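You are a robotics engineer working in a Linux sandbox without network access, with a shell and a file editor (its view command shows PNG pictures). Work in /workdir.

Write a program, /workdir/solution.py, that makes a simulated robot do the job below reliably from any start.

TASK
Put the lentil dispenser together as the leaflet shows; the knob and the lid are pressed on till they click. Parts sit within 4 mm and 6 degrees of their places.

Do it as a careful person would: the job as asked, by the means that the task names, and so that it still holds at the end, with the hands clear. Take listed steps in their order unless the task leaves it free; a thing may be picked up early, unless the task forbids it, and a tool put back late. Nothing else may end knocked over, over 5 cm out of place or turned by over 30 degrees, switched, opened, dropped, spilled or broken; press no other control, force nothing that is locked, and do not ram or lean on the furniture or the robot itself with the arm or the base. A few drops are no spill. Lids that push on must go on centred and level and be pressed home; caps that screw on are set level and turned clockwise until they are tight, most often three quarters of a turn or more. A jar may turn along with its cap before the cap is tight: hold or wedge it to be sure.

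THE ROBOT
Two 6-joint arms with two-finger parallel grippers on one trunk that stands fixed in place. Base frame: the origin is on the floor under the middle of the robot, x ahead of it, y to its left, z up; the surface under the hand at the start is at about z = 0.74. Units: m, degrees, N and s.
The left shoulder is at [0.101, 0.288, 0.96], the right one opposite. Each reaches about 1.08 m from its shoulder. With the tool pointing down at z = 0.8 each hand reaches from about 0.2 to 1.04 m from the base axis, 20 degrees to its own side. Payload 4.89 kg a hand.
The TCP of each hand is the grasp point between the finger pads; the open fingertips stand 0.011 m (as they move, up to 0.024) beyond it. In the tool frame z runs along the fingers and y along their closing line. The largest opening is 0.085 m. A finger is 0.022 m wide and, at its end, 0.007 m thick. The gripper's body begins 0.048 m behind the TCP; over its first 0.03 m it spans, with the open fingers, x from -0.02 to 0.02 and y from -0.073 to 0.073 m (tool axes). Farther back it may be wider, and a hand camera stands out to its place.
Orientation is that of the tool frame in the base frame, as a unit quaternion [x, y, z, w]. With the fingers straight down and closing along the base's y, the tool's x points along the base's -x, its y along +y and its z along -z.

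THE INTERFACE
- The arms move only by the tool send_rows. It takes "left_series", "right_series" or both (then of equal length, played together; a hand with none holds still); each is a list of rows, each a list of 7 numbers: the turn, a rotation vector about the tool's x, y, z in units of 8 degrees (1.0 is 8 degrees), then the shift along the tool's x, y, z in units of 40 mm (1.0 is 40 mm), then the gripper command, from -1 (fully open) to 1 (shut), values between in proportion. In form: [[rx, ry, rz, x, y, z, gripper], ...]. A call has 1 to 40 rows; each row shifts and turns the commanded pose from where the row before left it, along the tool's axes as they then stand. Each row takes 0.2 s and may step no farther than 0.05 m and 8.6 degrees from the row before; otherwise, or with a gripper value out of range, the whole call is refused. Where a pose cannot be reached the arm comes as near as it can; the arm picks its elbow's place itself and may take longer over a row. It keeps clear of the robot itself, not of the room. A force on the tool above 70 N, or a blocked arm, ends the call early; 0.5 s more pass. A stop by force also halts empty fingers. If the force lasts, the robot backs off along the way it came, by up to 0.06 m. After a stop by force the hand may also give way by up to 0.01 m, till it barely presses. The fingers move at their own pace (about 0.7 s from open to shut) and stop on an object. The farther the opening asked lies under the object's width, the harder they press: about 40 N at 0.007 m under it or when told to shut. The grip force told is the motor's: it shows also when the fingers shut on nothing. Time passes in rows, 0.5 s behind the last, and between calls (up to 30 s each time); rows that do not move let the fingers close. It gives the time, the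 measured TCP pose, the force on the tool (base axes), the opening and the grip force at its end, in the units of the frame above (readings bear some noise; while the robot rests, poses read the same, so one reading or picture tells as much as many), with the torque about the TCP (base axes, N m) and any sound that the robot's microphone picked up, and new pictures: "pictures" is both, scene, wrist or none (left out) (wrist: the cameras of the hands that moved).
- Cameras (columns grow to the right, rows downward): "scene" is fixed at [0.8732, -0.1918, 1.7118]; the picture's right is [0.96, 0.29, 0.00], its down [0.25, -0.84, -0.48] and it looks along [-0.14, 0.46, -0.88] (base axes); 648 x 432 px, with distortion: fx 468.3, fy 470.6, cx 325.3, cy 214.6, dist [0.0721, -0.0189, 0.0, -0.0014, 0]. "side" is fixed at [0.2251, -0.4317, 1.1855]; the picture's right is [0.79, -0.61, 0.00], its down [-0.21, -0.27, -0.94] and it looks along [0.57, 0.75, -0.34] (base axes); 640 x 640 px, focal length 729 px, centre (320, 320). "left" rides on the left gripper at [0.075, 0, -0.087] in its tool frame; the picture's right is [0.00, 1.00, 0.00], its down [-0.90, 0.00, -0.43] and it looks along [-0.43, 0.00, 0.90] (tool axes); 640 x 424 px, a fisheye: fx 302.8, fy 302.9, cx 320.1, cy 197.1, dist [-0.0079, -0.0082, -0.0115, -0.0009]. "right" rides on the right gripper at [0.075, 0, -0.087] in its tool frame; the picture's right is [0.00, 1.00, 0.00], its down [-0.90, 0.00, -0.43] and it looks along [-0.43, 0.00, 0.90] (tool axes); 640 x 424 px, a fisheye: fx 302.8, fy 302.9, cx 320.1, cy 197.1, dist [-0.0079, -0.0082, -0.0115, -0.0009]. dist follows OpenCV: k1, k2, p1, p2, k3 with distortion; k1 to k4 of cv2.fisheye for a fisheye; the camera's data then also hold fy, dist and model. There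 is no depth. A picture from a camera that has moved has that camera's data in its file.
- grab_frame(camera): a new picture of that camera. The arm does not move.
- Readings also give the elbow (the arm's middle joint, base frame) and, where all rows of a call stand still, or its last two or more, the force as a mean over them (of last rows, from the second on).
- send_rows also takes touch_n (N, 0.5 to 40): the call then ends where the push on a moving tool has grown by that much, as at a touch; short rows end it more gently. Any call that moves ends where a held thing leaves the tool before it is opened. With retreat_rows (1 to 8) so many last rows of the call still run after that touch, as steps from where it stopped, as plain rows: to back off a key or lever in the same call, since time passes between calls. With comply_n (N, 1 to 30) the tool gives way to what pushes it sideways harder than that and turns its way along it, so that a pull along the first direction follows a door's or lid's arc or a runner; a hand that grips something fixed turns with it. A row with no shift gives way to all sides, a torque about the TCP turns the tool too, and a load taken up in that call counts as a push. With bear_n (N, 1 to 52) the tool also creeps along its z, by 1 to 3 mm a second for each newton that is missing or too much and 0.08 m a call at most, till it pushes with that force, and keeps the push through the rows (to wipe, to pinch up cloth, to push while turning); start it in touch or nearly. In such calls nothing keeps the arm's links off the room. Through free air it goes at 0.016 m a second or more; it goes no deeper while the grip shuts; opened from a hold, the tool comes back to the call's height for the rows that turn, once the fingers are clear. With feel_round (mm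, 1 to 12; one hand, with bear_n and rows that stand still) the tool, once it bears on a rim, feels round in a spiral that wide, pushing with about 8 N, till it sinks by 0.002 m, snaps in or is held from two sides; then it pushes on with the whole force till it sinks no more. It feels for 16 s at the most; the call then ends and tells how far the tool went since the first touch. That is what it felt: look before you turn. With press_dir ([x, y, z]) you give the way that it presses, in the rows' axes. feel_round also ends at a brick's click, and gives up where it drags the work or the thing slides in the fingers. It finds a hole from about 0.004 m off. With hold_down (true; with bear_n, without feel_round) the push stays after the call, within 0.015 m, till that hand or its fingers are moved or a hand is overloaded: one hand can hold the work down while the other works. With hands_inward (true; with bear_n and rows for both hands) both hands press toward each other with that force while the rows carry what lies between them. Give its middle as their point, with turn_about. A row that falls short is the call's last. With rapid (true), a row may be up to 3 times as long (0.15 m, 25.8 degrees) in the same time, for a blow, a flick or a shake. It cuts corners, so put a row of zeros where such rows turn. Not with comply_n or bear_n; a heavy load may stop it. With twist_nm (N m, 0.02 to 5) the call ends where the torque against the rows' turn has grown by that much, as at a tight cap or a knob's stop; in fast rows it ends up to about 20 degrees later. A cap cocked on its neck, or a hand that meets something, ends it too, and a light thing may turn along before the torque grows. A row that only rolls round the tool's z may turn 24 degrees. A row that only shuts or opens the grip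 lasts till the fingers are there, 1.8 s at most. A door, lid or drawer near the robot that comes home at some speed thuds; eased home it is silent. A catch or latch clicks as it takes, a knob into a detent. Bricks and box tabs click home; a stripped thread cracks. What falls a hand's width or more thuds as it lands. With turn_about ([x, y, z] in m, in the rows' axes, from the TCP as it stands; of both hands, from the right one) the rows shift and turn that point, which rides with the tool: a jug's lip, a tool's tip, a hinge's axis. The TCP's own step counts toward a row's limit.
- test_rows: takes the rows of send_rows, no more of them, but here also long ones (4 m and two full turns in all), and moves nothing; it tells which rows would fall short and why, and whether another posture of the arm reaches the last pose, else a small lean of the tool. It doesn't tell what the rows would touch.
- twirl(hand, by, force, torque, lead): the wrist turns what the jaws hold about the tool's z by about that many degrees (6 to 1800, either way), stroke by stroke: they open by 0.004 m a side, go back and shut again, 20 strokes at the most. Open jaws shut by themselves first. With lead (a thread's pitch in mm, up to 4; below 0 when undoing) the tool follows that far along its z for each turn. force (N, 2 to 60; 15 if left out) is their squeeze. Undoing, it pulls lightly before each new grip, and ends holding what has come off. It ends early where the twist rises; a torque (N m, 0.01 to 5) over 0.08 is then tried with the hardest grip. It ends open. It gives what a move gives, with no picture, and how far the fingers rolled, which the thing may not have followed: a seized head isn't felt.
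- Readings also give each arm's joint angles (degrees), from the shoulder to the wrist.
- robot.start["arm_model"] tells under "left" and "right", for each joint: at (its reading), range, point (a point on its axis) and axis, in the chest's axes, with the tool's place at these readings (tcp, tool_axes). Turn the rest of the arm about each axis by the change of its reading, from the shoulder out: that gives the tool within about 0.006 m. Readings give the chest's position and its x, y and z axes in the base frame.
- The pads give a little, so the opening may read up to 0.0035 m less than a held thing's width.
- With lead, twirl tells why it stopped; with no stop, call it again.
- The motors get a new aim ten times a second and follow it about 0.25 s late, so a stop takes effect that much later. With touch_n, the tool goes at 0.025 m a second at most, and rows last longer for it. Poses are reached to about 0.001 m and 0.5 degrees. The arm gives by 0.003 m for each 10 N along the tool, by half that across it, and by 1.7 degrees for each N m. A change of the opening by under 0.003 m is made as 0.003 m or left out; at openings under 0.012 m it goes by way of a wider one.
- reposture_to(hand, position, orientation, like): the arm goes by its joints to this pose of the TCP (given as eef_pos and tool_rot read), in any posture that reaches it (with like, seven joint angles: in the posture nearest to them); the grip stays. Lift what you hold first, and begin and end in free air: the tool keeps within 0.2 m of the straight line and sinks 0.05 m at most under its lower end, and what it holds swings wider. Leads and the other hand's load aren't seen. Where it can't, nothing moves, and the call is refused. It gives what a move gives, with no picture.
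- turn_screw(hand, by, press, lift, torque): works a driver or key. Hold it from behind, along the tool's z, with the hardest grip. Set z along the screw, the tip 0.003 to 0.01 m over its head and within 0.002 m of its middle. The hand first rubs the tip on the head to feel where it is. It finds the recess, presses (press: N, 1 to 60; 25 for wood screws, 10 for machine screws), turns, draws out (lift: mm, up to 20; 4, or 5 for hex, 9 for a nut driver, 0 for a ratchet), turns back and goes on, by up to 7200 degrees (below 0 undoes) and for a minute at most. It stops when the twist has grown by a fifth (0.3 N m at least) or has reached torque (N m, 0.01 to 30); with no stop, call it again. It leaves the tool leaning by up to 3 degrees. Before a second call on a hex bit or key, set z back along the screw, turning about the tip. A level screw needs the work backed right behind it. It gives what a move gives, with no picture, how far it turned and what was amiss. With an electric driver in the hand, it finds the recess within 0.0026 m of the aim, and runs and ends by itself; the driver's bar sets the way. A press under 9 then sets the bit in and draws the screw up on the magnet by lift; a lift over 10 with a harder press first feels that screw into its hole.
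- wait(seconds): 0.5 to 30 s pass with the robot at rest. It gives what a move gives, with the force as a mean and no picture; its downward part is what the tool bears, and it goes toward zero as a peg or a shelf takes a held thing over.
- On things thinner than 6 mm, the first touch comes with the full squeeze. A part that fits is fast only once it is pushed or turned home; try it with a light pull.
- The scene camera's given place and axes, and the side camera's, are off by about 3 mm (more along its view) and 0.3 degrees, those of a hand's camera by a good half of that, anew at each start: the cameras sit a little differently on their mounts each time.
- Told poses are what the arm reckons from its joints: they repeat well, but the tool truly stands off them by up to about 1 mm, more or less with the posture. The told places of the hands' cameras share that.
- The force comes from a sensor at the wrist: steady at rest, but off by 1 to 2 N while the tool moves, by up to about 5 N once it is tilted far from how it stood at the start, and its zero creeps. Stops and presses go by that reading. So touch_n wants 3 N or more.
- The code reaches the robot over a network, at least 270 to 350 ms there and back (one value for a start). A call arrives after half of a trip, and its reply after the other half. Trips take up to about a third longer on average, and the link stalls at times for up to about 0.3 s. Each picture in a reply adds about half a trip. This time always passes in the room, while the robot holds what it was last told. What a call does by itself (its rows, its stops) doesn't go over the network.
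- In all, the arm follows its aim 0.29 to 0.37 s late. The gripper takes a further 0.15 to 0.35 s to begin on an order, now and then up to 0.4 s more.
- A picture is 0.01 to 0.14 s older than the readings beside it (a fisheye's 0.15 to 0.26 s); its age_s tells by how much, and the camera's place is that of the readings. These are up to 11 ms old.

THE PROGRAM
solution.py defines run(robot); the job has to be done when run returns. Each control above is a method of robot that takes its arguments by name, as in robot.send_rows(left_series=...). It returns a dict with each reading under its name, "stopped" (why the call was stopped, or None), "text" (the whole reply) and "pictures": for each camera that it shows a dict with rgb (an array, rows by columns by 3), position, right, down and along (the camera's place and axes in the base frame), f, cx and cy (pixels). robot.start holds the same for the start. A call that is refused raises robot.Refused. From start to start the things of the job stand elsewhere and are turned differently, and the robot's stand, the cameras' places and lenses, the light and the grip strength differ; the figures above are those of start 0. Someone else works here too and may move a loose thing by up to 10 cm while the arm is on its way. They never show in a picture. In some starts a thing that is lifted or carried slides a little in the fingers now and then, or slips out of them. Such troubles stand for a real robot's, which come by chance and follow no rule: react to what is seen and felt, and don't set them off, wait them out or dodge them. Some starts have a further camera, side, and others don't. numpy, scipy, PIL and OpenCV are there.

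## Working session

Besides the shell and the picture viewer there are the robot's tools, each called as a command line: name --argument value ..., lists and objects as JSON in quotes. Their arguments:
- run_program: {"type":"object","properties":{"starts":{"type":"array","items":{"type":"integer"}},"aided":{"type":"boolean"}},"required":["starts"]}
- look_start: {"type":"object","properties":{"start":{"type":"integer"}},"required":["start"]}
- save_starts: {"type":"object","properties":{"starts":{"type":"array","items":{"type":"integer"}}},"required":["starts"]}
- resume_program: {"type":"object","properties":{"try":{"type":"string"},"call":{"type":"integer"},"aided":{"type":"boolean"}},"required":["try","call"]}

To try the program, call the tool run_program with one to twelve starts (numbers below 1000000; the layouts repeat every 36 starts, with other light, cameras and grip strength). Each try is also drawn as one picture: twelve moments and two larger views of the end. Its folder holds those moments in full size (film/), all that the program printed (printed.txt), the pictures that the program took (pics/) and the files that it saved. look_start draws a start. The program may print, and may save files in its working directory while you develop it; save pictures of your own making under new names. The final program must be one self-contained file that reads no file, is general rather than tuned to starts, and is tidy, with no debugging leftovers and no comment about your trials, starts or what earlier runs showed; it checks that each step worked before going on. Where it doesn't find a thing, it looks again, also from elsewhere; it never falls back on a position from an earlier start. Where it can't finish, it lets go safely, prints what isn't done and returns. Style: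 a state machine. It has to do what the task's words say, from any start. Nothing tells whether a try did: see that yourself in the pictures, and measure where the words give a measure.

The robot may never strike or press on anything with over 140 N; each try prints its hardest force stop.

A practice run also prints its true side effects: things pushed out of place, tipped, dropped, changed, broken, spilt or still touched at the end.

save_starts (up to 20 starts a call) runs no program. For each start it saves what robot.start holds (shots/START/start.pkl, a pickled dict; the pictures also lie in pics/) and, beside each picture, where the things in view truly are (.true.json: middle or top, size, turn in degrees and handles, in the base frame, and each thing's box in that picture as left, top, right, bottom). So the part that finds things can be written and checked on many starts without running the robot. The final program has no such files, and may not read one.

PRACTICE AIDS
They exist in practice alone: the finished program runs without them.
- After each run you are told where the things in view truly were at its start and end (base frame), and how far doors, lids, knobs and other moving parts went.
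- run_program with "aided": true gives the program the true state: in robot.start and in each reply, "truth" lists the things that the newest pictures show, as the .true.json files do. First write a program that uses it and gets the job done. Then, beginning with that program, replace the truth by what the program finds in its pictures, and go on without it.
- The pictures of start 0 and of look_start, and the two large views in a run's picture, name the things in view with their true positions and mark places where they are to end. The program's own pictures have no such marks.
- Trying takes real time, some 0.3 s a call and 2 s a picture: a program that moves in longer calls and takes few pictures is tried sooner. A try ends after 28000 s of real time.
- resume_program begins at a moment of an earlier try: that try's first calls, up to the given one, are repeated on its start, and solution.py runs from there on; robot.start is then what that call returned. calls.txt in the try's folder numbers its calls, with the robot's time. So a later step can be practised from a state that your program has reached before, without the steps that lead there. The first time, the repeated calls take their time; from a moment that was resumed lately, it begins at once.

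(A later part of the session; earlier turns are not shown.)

```bash
cd /workdir && ls && wc -l src/*.py && cat src/g_job.py
```

```text
__pycache__
build.sh
dev
pics
runs
shots
solution.py
src
start0
tmp
tools_dump.py
   102 src/a_base.py
   393 src/b_shapes.py
   169 src/c_arm.py
   383 src/d_vision.py
   292 src/e_world.py
   345 src/f_plan.py
   522 src/g_job.py
  2206 total


# ------------------------------------------------------------ the state machine

SURVEY = (('right', -0.29, -30), ('right', -0.29, 20), ('right', -0.29, 75), ('left', -0.12, -75), ('left', -0.05, -10),
          ('left', 0.03, 70), ('left', 0.3, 70), ('left', 0.3, 0), ('left', 0.28, -70))    # hand, y on the board, yaw
NUDGES = ((0, 0), (0, 0), (1, 0), (-1, 0), (0, 1), (0, -1), (1.5, 1.5), (-1.5, -1.5), (1.5, -1.5), (-1.5, 1.5))
SEARCHES, SETBACKS = 4, 8       # for each part, before the job is given up
GIVE, GIVE_ACROSS = 0.45 * MM, 0.15 * MM        # how far an arm gives for each newton


class GiveUp(Exception):
    pass


class Job:
    """Each state is a method that does one step, checks it, and returns the next state."""

    def __init__(self, robot):
        self.robot = robot
        self.left, self.right = Arm(robot, 'left'), Arm(robot, 'right')
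        self.world = self.planner = self.move = None
        self.in_hand = None         # the held part's pose in the tool frame
        self.as_grasped = None      # the same when the fingers had just closed
        self.weight = 0.0
        self.stand = None           # foot's pose and sway as the left arm knows them, while it holds the housing
        self.inspected = True       # whether the dispenser need not be looked over
        self.misses = 0             # of the seat, with the present grasp
        self.searches, self.setbacks = Counter(), Counter()

    def run(self):
        state = self.locate_board
        while state:
            try:
                state = state()
            except (Trouble, GiveUp, self.robot.Refused) as trouble:
                state = self.after(trouble, state)

    def after(self, trouble, state):
        print(f'{state.__name__}: {trouble}')
        name = self.move.name if self.move else 'search'
        self.setbacks[name] += 1
        if isinstance(trouble, Blocked) and state in (self.approach, self.grasp, self.carry, self.aim, self.insert):
            self.arm.mishaps.append((self.move.pick if self.in_hand is None else self.move.put).tool)
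        if state == self.finish:
            return self.report
        if isinstance(trouble, GiveUp) or self.setbacks[name] > SETBACKS:
            return self.finish
        return self.recover

    @property
    def arm(self):
        return self.move.arm

    @property
    def part(self):
        return self.world.parts[self.move.name]

    def other(self, arm):
        return self.right if arm is self.left else self.left

    # ---- moving and looking

    def obstacles(self, arm):
        """What an arm has to keep clear of, the other hand included."""
        other = self.other(arm)
        held = [self.part] if self.in_hand is not None else []
        return self.world.obstacles(held) + hand_blocks(other.tool, other.gap)

    def travel(self, arm, goal):
        load = apply(self.in_hand, self.part.shape.points) if self.in_hand is not None and arm is self.arm else None
        gap = arm.gap if load is not None else max(arm.gap, arm.opening)
        legs = route(arm, arm.aim, goal, gap, self.obstacles(arm), load)
        if legs is None:
            raise Blocked(f'the {arm.side} hand has no clear way')
        step = 0.04 if load is None else 0.03
        arm.follow([T for start, end, laps in legs for T in glide(start, end, step, laps)] + [goal])
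        if distance(arm.tool, goal) > 0.04:
            raise Blocked(f'the {arm.side} hand did not get where it was sent')
        if distance(arm.tool, goal) > 4 * MM:
            arm.reach(goal)

    def park(self, arm):
        if distance(arm.tool, arm.rest) > 0.02:
            self.travel(arm, arm.rest)

    def look(self, arm):
        view, other = arm.look(), self.other(arm)
        view.hands.append((gripper_at(other.gap).mesh, other.tool))
        return view

    def tour(self, stops):
        """Pictures of each (arm, target, reach, yaw) that can be got at."""
        views = []
        for arm, target, reach, yaw in stops:
            self.park(self.other(arm))
            goal = viewpoint(arm, target, reach, yaw, self.obstacles(arm))
            if goal is not None:
                arm.opening = OPEN
                self.travel(arm, goal)
                views.append(self.look(arm))
        return views

    def survey_stops(self, x=0.02, stretch=1.0, more_yaw=0):
        return [(getattr(self, side), apply(self.world.board.pose, (x, stretch * y, 0)), 0.31, yaw + more_yaw)
                for side, y, yaw in SURVEY]

    def stops_round(self, target, reach, yaws):
        arm = self.left if self.world.board.pose[1, 3] - target[1] < 0.2 else self.right
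        return [(arm, target, reach, heading(target - arm.base) + yaw) for yaw in yaws]

    def measure_dispenser(self, view):
        if not self.world.measure_dispenser([view], 2 if view.arm is self.left else 4):
            self.inspected = False
            raise Trouble('the dispenser is not seen as it stood')

    def measure_in_hand(self, view):
        """Fits the held part as it was grasped, and as it would lie had it slid or drooped in the fingers."""
        part, tool = self.part, view.tool
        pads, held = tool @ shift(z=tip_reach(self.arm.gap) - 8 * MM), tool @ self.as_grasped
        closing = tool[:3, 1]
        downs = [unit(closing * closing[2] - Z)] + [tool[:3, 2]] * (angle_between(tool[:3, 2], -Z) > 20)
        lever = np.cross(part.at(held).centre - pads[:3, 3], -Z) @ closing
        droops = np.sign(lever) * np.array((5, 10, 18) if abs(lever) > 10 * MM else ())
        shifted = [tool @ self.in_hand, *(moved(held, down * mm * MM) for down, mm in product(downs, (4, 8, 13))),
                   *(pads @ turn(Y, droop) @ inverse(pads) @ held for droop in droops)]
        tilt = 0.2 if part.name == 'knob' else 1.5      # the knob is seen end on, where its tilt hardly shows
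        tight, wide = spread(1, 0.3, 1.5, 0.5, tilt, 1), spread(3, 0.3, 8, 0.5, 5 * tilt, 1.5)
        trials = [(held, tight, 6, 0), *((T, tight, 6, 0.06) for T in shifted), (held, wide, 60, 0.17)]
        fits = [(Fit([part.at(T)], slop, [view], frame=pads).settle(tries), odds) for T, slop, tries, odds in trials]
        fit = max(fits, key=lambda trial: trial[0].score() - trial[1])[0]
        if fit.score() > LIKELY:
            self.in_hand = inverse(tool) @ fit.pose
        part.pose = tool @ self.in_hand

    def goal_tool(self):
        """The tool's pose with the held part at its goal."""
        move = self.move
        goal = self.world.seat(self.part) if move.final and move.name in SEATS else move.goal
        return goal @ move.put.turn @ inverse(move.pick.turn) @ inverse(self.in_hand)

    def way_in(self):
        """The direction in which the held part goes to its goal, and how far it has to go from where it waits."""
        if not (self.move.final and self.move.name in SEATS):
            return -Z, 0.025
        seat = SEATS[self.move.name]
        return self.world.parts[seat.carrier].pose[:3, :3] @ seat.way, seat.travel * MM + HOVER

    # ---- states: finding the parts

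    def locate_board(self):
        arms = {'left': self.left, 'right': self.right}
        views = [View(picture, arms.get(camera)) for camera, picture in self.robot.start['pictures'].items()]
        for yaw in (0, -40, 40, None):
            board, contrast = find_board(views)
            if contrast > 0.05:
                self.world = World(board)
                self.planner = Planner(self.world, self.left, self.right)
                return self.survey
            for arm in arms.values() if yaw is not None else ():
                arm.follow(glide(arm.aim, tool_pose(arm.rest[:3, 3] + 0.12 * Z, yaw, 15)))
                views.append(arm.look())
        raise GiveUp('the board with the parts is not found')

    def survey(self):
        views = self.tour(self.survey_stops())
        for arm in (self.left, self.right):
            aim_camera(arm, [view for view in views if view.arm is arm][:3])
        scene = View(self.robot.start['pictures']['scene'])
        self.world.measure_furniture(scene, [view for view in views if view.arm is self.left])
        chart = Chart(views, self.world.board.pose)
        self.world.mark_cloth(chart)
        self.world.find(chart)
        return self.choose

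    def search(self):
        """Looks for a missing part, first round where it was last seen, then all over from ever other sides."""
        world = self.world
        part = min(world.missing(), key=lambda part: self.searches[part.name])
        self.searches[part.name] += 1
        count = self.searches[part.name]
        if count == 1 and part.name in world.last_seen:
            stops = self.stops_round(np.r_[world.last_seen[part.name].centre[:2], BOARD_Z], 0.3, (-70, 0, 70))
        else:
            stops = self.survey_stops(*((0.08, 1.3, 30) if count % 2 else (-0.03, 1.1, -25)))
        world.find(Chart(self.tour(stops), world.board.pose))
        if world.foot.pose is not None and world.parts['tray'].seated and not world.foot.seated:
            world.foot.pose, world.foot.seated = nearest_like(world.foot, world.last_seen['foot'].pose), True
            world.arrange()
        return self.choose

    def confirm(self):
        """Looks closely, from two sides, at a part whose find is in doubt."""
        part = next(part for part in self.world.known() if part.doubtful)
        self.world.confirm(part, self.tour(self.stops_round(part.centre, 0.21, (-45, 45))))
        return self.choose

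    def inspect(self):
        """Looks the dispenser over from both ends, where a lean shows plainly."""
        world, foot = self.world, self.world.foot
        middle, yaw = apply(foot.pose, 0.1 * Z), heading(foot.pose[:3, 0])
        views = self.tour([(self.left, middle, 0.25, yaw + more) for more in (0, 180)])
        self.inspected = True
        if not world.measure_dispenser(views, 6):
            world.lose(foot)
        return self.choose

    def choose(self):
        world = self.world
        due = next((part for part in world.parts.values() if not part.seated), None)
        if not self.inspected:
            return self.inspect
        if due is None:
            return self.finish if world.stands_straight() else self.hold_handle
        if any(part.doubtful for part in world.known()):
            return self.confirm
        if any(self.searches[part.name] < SEARCHES for part in world.missing()):
            return self.search
        if due.pose is None:
            raise GiveUp(f'the {due.name} is not found')
        self.move, self.misses = self.planner.next_move(due), 0
        if self.move is None:
            for part in world.known():
                if part is due or not (part.seated or is_upright(part)):
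                    world.refute(part)
            raise Trouble(f'no way is seen to bring the {due.name} to its place')
        return self.approach if self.move.grasp else self.view_foot

    def view_foot(self):
        self.tour([(self.left, self.part.centre, 0.22, 0)])
        return self.check

    # ---- states: taking a part

    def pick_tool(self):
        return self.part.pose @ self.move.pick.turn @ self.move.grasp.tool

    def close_in(self, arm, tool, part):
        arm.reach(tool @ shift(z=-0.045))
        if arm.feel(tool[:3, 2] * 0.045, touch_n=6) and distance(arm.tool, tool) > 3 * MM:
            raise Blocked(f'the hand met something on its way to the {part.name}')

    def clasp(self, arm, width, part):
        arm.set_gap(0)
        if not -4.5 * MM < arm.gap - width < 2.5 * MM:
            raise Blocked(f'the fingers did not close squarely on the {part.name}')

    def approach(self):
        """Goes to where the hand looks at the part, and measures it anew."""
        arm, part = self.arm, self.part
        self.park(self.other(arm))
        arm.opening = self.move.pick.opening
        self.travel(arm, self.pick_tool() @ shift(z=-BACK_OFF))
        views, others = [self.look(arm)], self.world.covers([part])
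        fit = likeliest([fit_resting(twin, views, others, 3.5, 48) for twin in doubles(part)])
        if fit.score() < LIKELY:
            self.world.lose(part)
            raise Trouble(f'the {part.name} is no longer where it was')
        self.searches[part.name] = 0
        off, turned = misfit(part, fit.pose)
        part.pose = fit.pose
        if off > 8 * MM or turned > 10:
            raise Trouble(f'the {part.name} lies otherwise than it seemed')
        return self.grasp

    def grasp(self):
        arm, part, grasp = self.arm, self.part, self.move.grasp
        self.close_in(arm, self.pick_tool(), part)
        view = self.look(arm)
        fit = fit_resting(part, [view], self.world.covers([part]), 1.0, 4)
        if fit.score() < FAINT:
            self.world.lose(part)
            raise Trouble(f'the {part.name} is not between the fingers')
        part.pose = fit.pose
        unloaded = arm.steady_force()
        try:
            self.clasp(arm, grasp.width, part)
        except Blocked:
            self.world.refute(part)
            raise
        grip = inverse(arm.tool) @ self.pick_tool()
        square = pose(grip[:3, 3] * (1, 0, 1)) @ align(grip[:3, 1], Y) @ pose(rotation=grip[:3, :3])
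        self.in_hand = self.as_grasped = square @ inverse(self.move.pick.turn @ grasp.tool)
        arm.follow(glide(arm.aim, moved(arm.aim, 0.03 * Z), 0.015), free=False)
        self.weight = max(0.0, float((unloaded - arm.steady_force())[2]))
        return self.hold_housing if self.move.final and part.name == 'knob' else self.carry

    def hold_housing(self):
        """The left hand takes hold of the housing, to bear the push on the knob."""
        self.take_hold(BY_HOUSING)
        self.stand = self.world.foot.pose, self.world.sway
        return self.carry

    def take_hold(self, steadying):
        left, part = self.left, self.world.parts[steadying.name]
        left.opening = steadying.opening
        self.travel(left, steadying.tool(left, part.pose) @ shift(z=-BACK_OFF))
        self.measure_dispenser(self.look(left))
        self.close_in(left, steadying.tool(left, part.pose), part)
        self.clasp(left, steadying.width, part)

    # ---- states: putting it in

    def carry(self):
        way, length = self.way_in()
        self.travel(self.arm, moved(self.goal_tool(), -way * length))
        return self.aim

    def aim(self):
        """Measures the part in the hand and its seat in one picture, until the hand stands before the seat."""
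        arm = self.arm
        for _ in range(4):
            view = self.look(arm)
            if abs(arm.gap - self.move.grasp.width) > 6 * MM:
                raise Trouble('the fingers have closed further')
            self.measure_in_hand(view)
            if self.move.final and self.move.name in SEATS:
                self.measure_dispenser(view)
            way, length = self.way_in()
            waiting = moved(self.goal_tool(), -way * length)
            if distance(arm.tool, waiting) < 2.5 * MM and angle(arm.tool, waiting) < 2:
                return self.insert
            lowest_tool = self.goal_tool() if self.move.final else waiting
            if clearance(arm, lowest_tool, arm.gap, self.obstacles(arm)) < -MM or arm.posture(lowest_tool).slack[0] < 0:
                break
            arm.reach(waiting)
        raise Trouble(f'the {self.move.name} cannot be put in as it lies in the hand')

    def insert(self):
        """Lowers the part until it bears, and presses it home if it is one that clicks."""
        arm, move = self.arm, self.move
        seat = SEATS.get(move.name) if move.final else None
        way, length = self.way_in()
        across = align(-Z, way) @ turn(Z, heading(self.world.foot.pose[:3, 0]) if seat and way[2] < -0.9 else 0)
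        goal = moved(self.goal_tool(), across[:3, :2] @ NUDGES[self.misses] * 1.5 * MM)
        arm.reach(moved(goal, -way * length))
        zero, arm.clicked = arm.steady_force(), False
        arm.feel(way * (length + 4 * MM), touch_n=4)
        if seat and move.name == 'lid':
            motion = self.sway_to(STRAIGHT, sink=1.5 * MM)
            goal, way = motion @ goal, motion[:3, :3] @ way
        short = self.press(goal, way, zero, seat)
        allowed = (min(8, 0.7 * seat.travel) if self.misses else 3) if seat else 6 if move.final else 18
        if arm.clicked if seat and seat.clicks else -6 * MM < short < allowed * MM:
            return self.release
        print(f'the {move.name} stopped {short / MM:.1f} mm short')
        self.misses += 1
        arm.follow(glide(arm.aim, moved(goal, -way * length), 0.01))
        if self.misses >= (len(NUDGES) if seat else 2):
            raise Blocked(f'the {move.name} does not go in')
        return self.aim

    def press(self, goal, way, zero, seat):
        """Pushes on in small steps, giving way sideways, and lets up again; tells how far short of the goal it got."""
        arm, holder = self.arm, None if self.stand is None else self.left
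        anchor, clicks = holder and holder.tool, bool(seat and seat.clicks)
        for _ in range(45):
            load = zero - arm.force
            push = load @ way - (0 if holder else self.weight)
            drift = (holder.tool - anchor)[:3, 3] @ way if holder else 0.0
            short = (goal[:3, 3] - arm.tool[:3, 3]) @ way + drift
            entered = seat and short < (seat.travel - 2) * MM
            enough = 60 if clicks and entered else 3 if not seat or short < 1.5 * MM else 14 if entered else 7
            if push > enough or arm.clicked or short < -8 * MM:
                break
            step = np.clip(min(enough - push + 3, 6) * GIVE, MM, 3 * MM)
            yielding = np.clip(-(load - way * (load @ way)) * 0.7 * GIVE_ACROSS, -MM, MM)
            ways = {arm: [moved(arm.aim, way * (step / 2 if holder else step) + yielding)] * 2}
            if holder:
                ways[holder] = [moved(holder.aim, -way * (0.6 * drift + step / 2 * (push > 3)))] * 2
            send(ways, free=False)
        if arm.clicked:
            arm.follow([moved(arm.aim, way * 1.5 * MM)], free=False)
        eased = {arm: arm.tool, holder: anchor} if holder else {arm: arm.tool}
        send({hand: between(hand.aim, T, (0.3, 0.7, 1)) for hand, T in eased.items()}, free=False)
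        return short

    def sway_to(self, lean, sink=0.0):
        """Leads the dispenser's head, which the left hand holds, into this lean; gives the motion that this takes."""
        world, left = self.world, self.left
        motion = world.foot.pose @ leaning(*lean) @ inverse(world.foot.pose @ world.sway)
        left.follow([*line(left.aim, moved(motion @ left.aim, -sink * Z), 3 * MM, 1.5)], free=False)
        world.set_lean(lean)
        return motion

    def release(self):
        arm, part = self.arm, self.part
        part.pose, self.in_hand = arm.tool @ self.in_hand, None
        part.seated = self.move.final and part.name in SEATS and SEATS[part.name].clicks
        if part.seated and part.name == 'lid':
            return self.stand_up
        self.let_go(arm, self.move.put.opening)
        if self.stand is not None:
            self.park(arm)
            self.free_housing()
        return self.check

    def let_go(self, arm, opening):
        arm.set_gap(opening)
        arm.follow([*glide(arm.aim, arm.aim @ shift(z=-BACK_OFF), 0.02), arm.aim @ shift(z=-BACK_OFF)])

    def free_housing(self):
        """Lets go of the housing; with the knob on, the head would fall forward, so it is first lowered that way."""
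        world = self.world
        world.foot.pose, world.sway, self.stand = *self.stand, None
        world.arrange()
        self.left.feel(-3 * MM * Z, touch_n=5)
        if world.parts['knob'].seated:
            self.sway_to(np.multiply(SLUMPED, 0.9))
            world.set_lean(SLUMPED)
        self.let_go(self.left, OPEN)

    def check(self):
        """Looks at the part where it was left; it counts as seated if it is seen in its place."""
        world, move, part = self.world, self.move, self.part
        view = self.look(self.left if move.final else self.arm)
        if move.final and move.name in SEATS:
            self.measure_dispenser(view)
            seat = world.seat(part)
            part.pose = seat
            fit = Fit([part], spread(1.5, 1.5, 1, 1, 1, 2), [view], world.covers([part])).settle(8)
            off, turned = misfit(part.at(fit.pose), seat)
            part.seated = part.seated or fit.score() > FAINT and off < 3.2 * MM and turned < 5
            if part.seated:
                print(f'the {part.name} is in its place')
                return self.choose
        else:
            part.pose = part.pose if move.grasp is None else nearest_like(part.at(move.goal), part.pose)
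            fit = fit_resting(part, [view], world.covers([part]), 3.5, 48)
        part.pose = fit.pose
        if fit.score() < LIKELY:
            world.lose(part)
        elif part.name == 'foot':
            part.pose, part.seated = self.planner.facing(part.pose), True
        if part.pose is None or move.final and not part.seated:
            raise Trouble(f'the {part.name} is not seen where it should be')
        return self.choose

    # ---- states: standing it straight

    def hold_handle(self):
        """Takes the dispenser by the lid again when it has not stayed straight."""
        self.setbacks['lean'] += 1
        if self.setbacks['lean'] > SETBACKS:
            raise GiveUp('the dispenser does not stay straight')
        self.take_hold(BY_HANDLE)
        self.sway_to(STRAIGHT, sink=MM)
        return self.stand_up

    def stand_up(self):
        """The knob's weight makes the head fall forward at a jolt, so a finger lowers it gently from a backward lean."""
        left = self.left
        self.measure_dispenser(self.look(left))
        self.sway_to((0, 5), sink=MM)
        self.sway_to((2, 2))
        for more in (4, 9):
            left.set_gap(BY_HANDLE.width + more * MM)
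        left.follow(line(left.aim, moved(left.aim, -8 * MM * self.world.foot.pose[:3, 1]), 0.3 * MM), free=False)
        self.world.set_lean(STRAIGHT)
        self.inspected = False
        self.let_go(left, BY_HANDLE.opening)
        return self.choose

    # ---- states: when something went wrong, and the end

    def recover(self):
        """Empties the hands and brings them into free air."""
        for arm in (self.left, self.right):
            arm.steady_force()
        if self.in_hand is not None and abs(self.arm.gap - self.move.grasp.width) > 6 * MM:
            self.part.pose, self.in_hand = self.arm.tool @ self.in_hand, None
            self.world.lose(self.part)
        if self.stand is not None:
            self.free_housing()
        if self.in_hand is not None:
            return self.set_aside
        for arm in (self.left, self.right) if self.world else ():
            if arm.opening == 0 or clearance(arm, arm.tool, arm.gap, self.obstacles(arm)) < 0.02:
                self.let_go(arm, max(arm.opening, arm.gap + 0.01 * (arm.opening == 0)))
        return self.choose if self.world and self.world.known() else self.survey if self.world else self.locate_board

    def set_aside(self):
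        """Finds a free spot for the part as it lies in the hand, so that it can be taken anew."""
        arm, part, move = self.arm, self.part, self.move
        self.park(self.other(arm))
        obstacles = self.obstacles(arm)
        for lift, up in product((0, 12 * MM), part.shape.ups):
            for spot, like in product(self.planner.free_spots(part, up, obstacles), part.shape.turns):
                tool = moved(spot.pose @ like @ inverse(self.in_hand), lift * Z)
                slack = arm.posture([tool, tool @ shift(z=-BACK_OFF)]).slack.min()
                if (angle_between(tool[:3, 2], -Z) < 62 and slack > 0.01
                        and clearance(arm, tool, move.pick.opening, obstacles) > 1.5 * MM):
                    put = Hold(0.0, like @ move.pick.turn, tool, move.pick.opening)
                    self.move, self.misses = Move(arm, part.name, move.grasp, move.pick, put, spot.pose, 0.0), 0
                    return self.carry
        raise GiveUp(f'there is no room to put the {part.name} down')

    def finish(self):
        """Lets go of whatever is still held, on what lies beneath, and takes the hands away."""
        if self.stand is not None:
            self.free_housing()
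        if self.in_hand is not None:
            arm = self.arm
            arm.feel(Z * (TABLE_Z - arm.tool[2, 3]), touch_n=4 + self.weight)
            self.part.pose, self.in_hand = arm.tool @ self.in_hand, None
            self.let_go(arm, self.move.pick.opening)
        for arm in (self.left, self.right) if self.world else ():
            self.park(arm)
        return self.report

    def report(self):
        left_out = [name for name in SEATS if not (self.world and self.world.parts[name].seated)]
        if left_out:
            print(f'Not done: the {", the ".join(left_out)}.')
        elif not (self.inspected and self.world.foot.seated and self.world.stands_straight()):
            print('Not done: all parts are on, but the dispenser is not seen standing straight.')
        else:
            print('The dispenser is put together.')


def run(robot):
    Job(robot).run()
```

```bash
cd /workdir && cat src/a_base.py src/c_arm.py
```

```text
"""Assembles the lentil dispenser in the order of its leaflet.

The parts are found by matching their 3-D shapes to the hand cameras' pictures.
Grasps and paths are planned against those shapes, and a state machine takes
each part through look, grasp, carry, seat and check.
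"""
import re
from collections import Counter
from copy import copy
from dataclasses import dataclass, field
from functools import cached_property, lru_cache
from itertools import islice, product, starmap

import cv2
import numpy as np
from scipy.spatial.transform import Rotation
from scipy.stats import qmc

MM = 0.001
X, Y, Z = np.eye(3)


# ---------------------------------------------------------------- geometry

def dot(a, b):
    return np.einsum('...i,...i->...', a, b)


def norm(v):
    return np.sqrt(dot(v, v))


def unit(v):
    return v / np.maximum(norm(v), 1e-12)[..., None]


def pose(position=(0, 0, 0), rotation=np.eye(3)):
    T = np.eye(4)
    T[:3, :3], T[:3, 3] = rotation, position
    return T


def shift(x=0.0, y=0.0, z=0.0):
    return pose((x, y, z))


def turn(axis, degrees):
    return pose(rotation=Rotation.from_rotvec(np.radians(degrees) * unit(np.asarray(axis, float))).as_matrix())


def inverse(T):
    return pose(-T[:3, :3].T @ T[:3, 3], T[:3, :3].T)


def apply(T, points):
    return np.asarray(points) @ T[:3, :3].T + T[:3, 3]


def moved(T, step):
    """T shifted by a step given in the base frame."""
    return pose(T[:3, 3] + step, T[:3, :3])


def twisted(T, twist):
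    """T shifted and turned along its own axes; twist is (x, y, z, rx, ry, rz) in m and rad."""
    return T @ pose(twist[:3], Rotation.from_rotvec(twist[3:]).as_matrix())


def twist_between(A, B):
    D = inverse(A) @ B
    return np.r_[D[:3, 3], Rotation.from_matrix(D[:3, :3]).as_rotvec()]


def distance(A, B):
    return float(norm(A[:3, 3] - B[:3, 3]))


def angle(A, B):
    return float(np.degrees(norm(twist_between(A, B)[3:])))


def angle_between(a, b):
    return float(np.degrees(np.arccos(np.clip(unit(a) @ unit(b), -1, 1))))


def heading(v):
    return float(np.degrees(np.arctan2(v[1], v[0])))


def align(a, b):
    """The least turn that takes direction a to direction b."""
    axis = np.cross(a, b)
    return turn(axis if norm(axis) > 1e-9 else np.cross(a, [0.6, 0.64, 0.48]), angle_between(a, b))


def spread(x, y, z, rx, ry, rz):
    """Standard deviations of a pose, from mm and degrees."""
    return np.r_[np.array([x, y, z]) * MM, np.radians([rx, ry, rz])]


def wrapped(degrees):
    return (degrees + 180) % 360 - 180


# -------------------------------------------------------------------- arms

DOWN = pose(rotation=np.diag([-1.0, 1.0, -1.0]))
UPPER_ARM, FOREARM = 0.425, 0.392


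class Trouble(Exception):
    """A step did not come off; the text says what was seen or felt."""


class Blocked(Trouble):
    """A hand could not get to where it was to go."""


def tool_pose(position, yaw, lean=0.0):
    """The tool pointing down, its camera looking toward the heading yaw, its tip leaning on that way."""
    return pose(position) @ turn(Z, yaw) @ turn(Y, -lean) @ DOWN


def between(A, B, shares, laps=0):
    """Tool poses on the straight way from A to B, with lean and yaw changing evenly."""
    leans, yaws = [], []
    for T in (A, B):
        lean = align(-Z, T[:3, 2])
        leans.append(Rotation.from_matrix(lean[:3, :3]).as_rotvec())
        yaws.append(heading((lean.T @ T @ DOWN)[:3, 0]))
    s = np.asarray(shares)[:, None]
    yaw = yaws[0] + s * (wrapped(yaws[1] - yaws[0]) + 360 * laps)
    rotations = Rotation.from_rotvec((1 - s) * leans[0] + s * leans[1]) * Rotation.from_rotvec(np.radians(yaw) * Z)
    poses = np.tile(np.eye(4), (len(s), 1, 1))
    poses[:, :3, :3] = rotations.as_matrix() @ DOWN[:3, :3]
    poses[:, :3, 3] = (1 - s) * A[:3, 3] + s * B[:3, 3]
    return poses


def strides(A, B, step, degrees, laps=0):
    """How many strides of at most this length and turn the way from A to B takes."""
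    way = between(A, B, np.linspace(0, 1, 9), laps)
    turned = 8 * max(angle(a, b) for a, b in zip(way, way[1:]))
    return max(distance(A, B) / step, turned / degrees)


def line(A, B, step, degrees=5.0, laps=0):
    count = max(1, int(np.ceil(strides(A, B, step, degrees, laps))))
    return between(A, B, np.arange(1, count + 1) / count, laps)


def glide(A, B, step=0.04, laps=0):
    """Poses for the rows from A to B, starting and ending gently so that corners are not cut."""
    needed = strides(A, B, step, 8.0, laps)
    for count in range(1, 200):
        paces = np.minimum(1, 0.35 * np.minimum(np.arange(count) + 1, count - np.arange(count)))
        if paces.sum() >= needed:
            return between(A, B, np.cumsum(paces) / paces.sum(), laps)


@dataclass
class Posture:
    """What an arm needs for a batch of tool poses."""
    slack: np.ndarray           # reach to spare in m, below zero out of reach or beyond a joint's range
    roll: np.ndarray            # the last joint's angle
    knuckles: np.ndarray        # the middles of the wrist joints and of the forearm


class Arm:
    def __init__(self, robot, side):
        self.robot, self.side = robot, side
        self.sign = 1 if side == 'left' else -1
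        self.base = np.array([0.06, 0.42 * self.sign, 0.96])
        self.rest = tool_pose((0.5, 0.6 if side == 'left' else -0.3, 1.05), 0)
        self.mount = np.zeros(3)        # how the camera sits off its told place
        self.clicked = False
        self.mishaps = []               # tool poses on the way to which something went wrong
        self.read(robot.start)
        self.aim, self.opening = self.tool, OPEN

    def read(self, reply):
        def reading(name):
            return reply.get(f'{self.side}_{name}')

        self.tool = pose(reading('eef_pos'), Rotation.from_quat(reading('tool_rot')).as_matrix())
        self.gap = reading('finger_gap')
        mean = reading('mean force')
        self.force = np.array(reading('contact_force') if mean is None else mean, float)

    def posture(self, tools):
        """Inverse kinematics with the elbow up."""
        tools = np.reshape(tools, (-1, 4, 4))
        x, z = tools[:, :3, 0], tools[:, :3, 2]
        wrist = tools[:, :3, 3] - 0.242 * z
        reach = wrist - self.base
        pan = np.arctan2(reach[:, 1], reach[:, 0]) + self.sign * np.arcsin(0.134 / np.maximum(norm(reach[:, :2]), 0.2))
        ahead = np.c_[np.cos(pan), np.sin(pan), np.zeros_like(pan)]
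        across = np.cross(Z, ahead)
        link = unit(np.cross(z, across))
        inner = wrist - 0.1 * link
        span = np.hypot(dot(inner - self.base, ahead), inner[:, 2] - self.base[2])
        roll = np.degrees(np.arctan2(dot(np.cross(-link, x), z), dot(-link, x)))
        fine = (np.abs(roll) < 170) & (np.abs(dot(z, across)) < 0.85) & (z[:, 2] < 0.05) & (span > 0.25)
        slack = np.where(fine, UPPER_ARM + FOREARM - 0.008 - span, -1.0)
        forearm = inner + self.sign * 0.134 * across
        return Posture(slack, roll, np.stack([wrist, inner, forearm], axis=1))

    def rows(self, poses):
        rows, last = [], self.aim
        for T in poses:
            twist = twist_between(last, T)
            rows.append([*(np.degrees(twist[3:]) / 8), *(twist[:3] / 0.04), 1 - 2 * self.opening / OPEN])
            last = T
        return np.clip(rows, -4, 4).tolist()

    def note(self, reply, poses, free):
        """Takes in a reply and keeps the commanded pose in step with the robot's."""
        self.read(reply)
        self.aim = poses[-1]
        if reply['stopped'] or free and (distance(self.aim, self.tool) > 3 * MM or angle(self.aim, self.tool) > 1.5):
            self.aim = self.tool
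        elif free:
            self.aim = twisted(self.aim, 0.4 * twist_between(self.aim, self.tool))

    def follow(self, poses, free=True, **options):
        """Goes through the poses, a row each; tells whether a touch ended the way."""
        for first in range(0, len(poses), 40):
            last = first + 40 >= len(poses)
            reply = send({self: poses[first:first + 40]}, free and last, **options)
            if reply['stopped']:
                return True
        return False

    def reach(self, goal):
        """Goes straight to a pose, and makes up for what the joints fall short of it."""
        self.follow([*glide(self.aim, goal, 0.02), goal])
        for _ in range(3):
            if distance(self.tool, goal) > 0.5 * MM or angle(self.tool, goal) > 0.4:
                self.follow([goal @ inverse(self.tool) @ self.aim] * 2, free=False)
        if distance(self.tool, goal) > 3 * MM:
            raise Blocked(f'the {self.side} hand fell short of its aim')

    def feel(self, step, touch_n):
        """Goes by this step unless it meets something first; tells whether it did."""
        return self.follow(line(self.aim, moved(self.aim, step), 5 * MM), free=False, touch_n=touch_n)

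    def steady_force(self):
        self.follow([self.aim] * 3, free=False)
        return self.force

    def set_gap(self, opening):
        self.opening = float(np.clip(opening, 0, OPEN))
        self.follow([self.aim] * 2, free=False)

    def look(self):
        return View(self.robot.grab_frame(camera=self.side)['pictures'][self.side], self)


def send(ways, free, **options):
    """One call of send_rows for the given arms' poses; raises where it ends other than by a sought touch."""
    robot = next(iter(ways)).robot
    reply = robot.send_rows(**{f'{arm.side}_series': arm.rows(poses) for arm, poses in ways.items()}, **options)
    for arm, poses in ways.items():
        arm.note(reply, poses, free)
        arm.clicked |= bool(re.search('heard:.*(snap|click)', reply['text']))
    why = reply['stopped']
    if why and 'left the tool' in why:
        raise Trouble('the part left the fingers')
    if why and 'as was asked' not in why:
        raise Blocked(f'the arm was stopped: {why}')
    return reply
```

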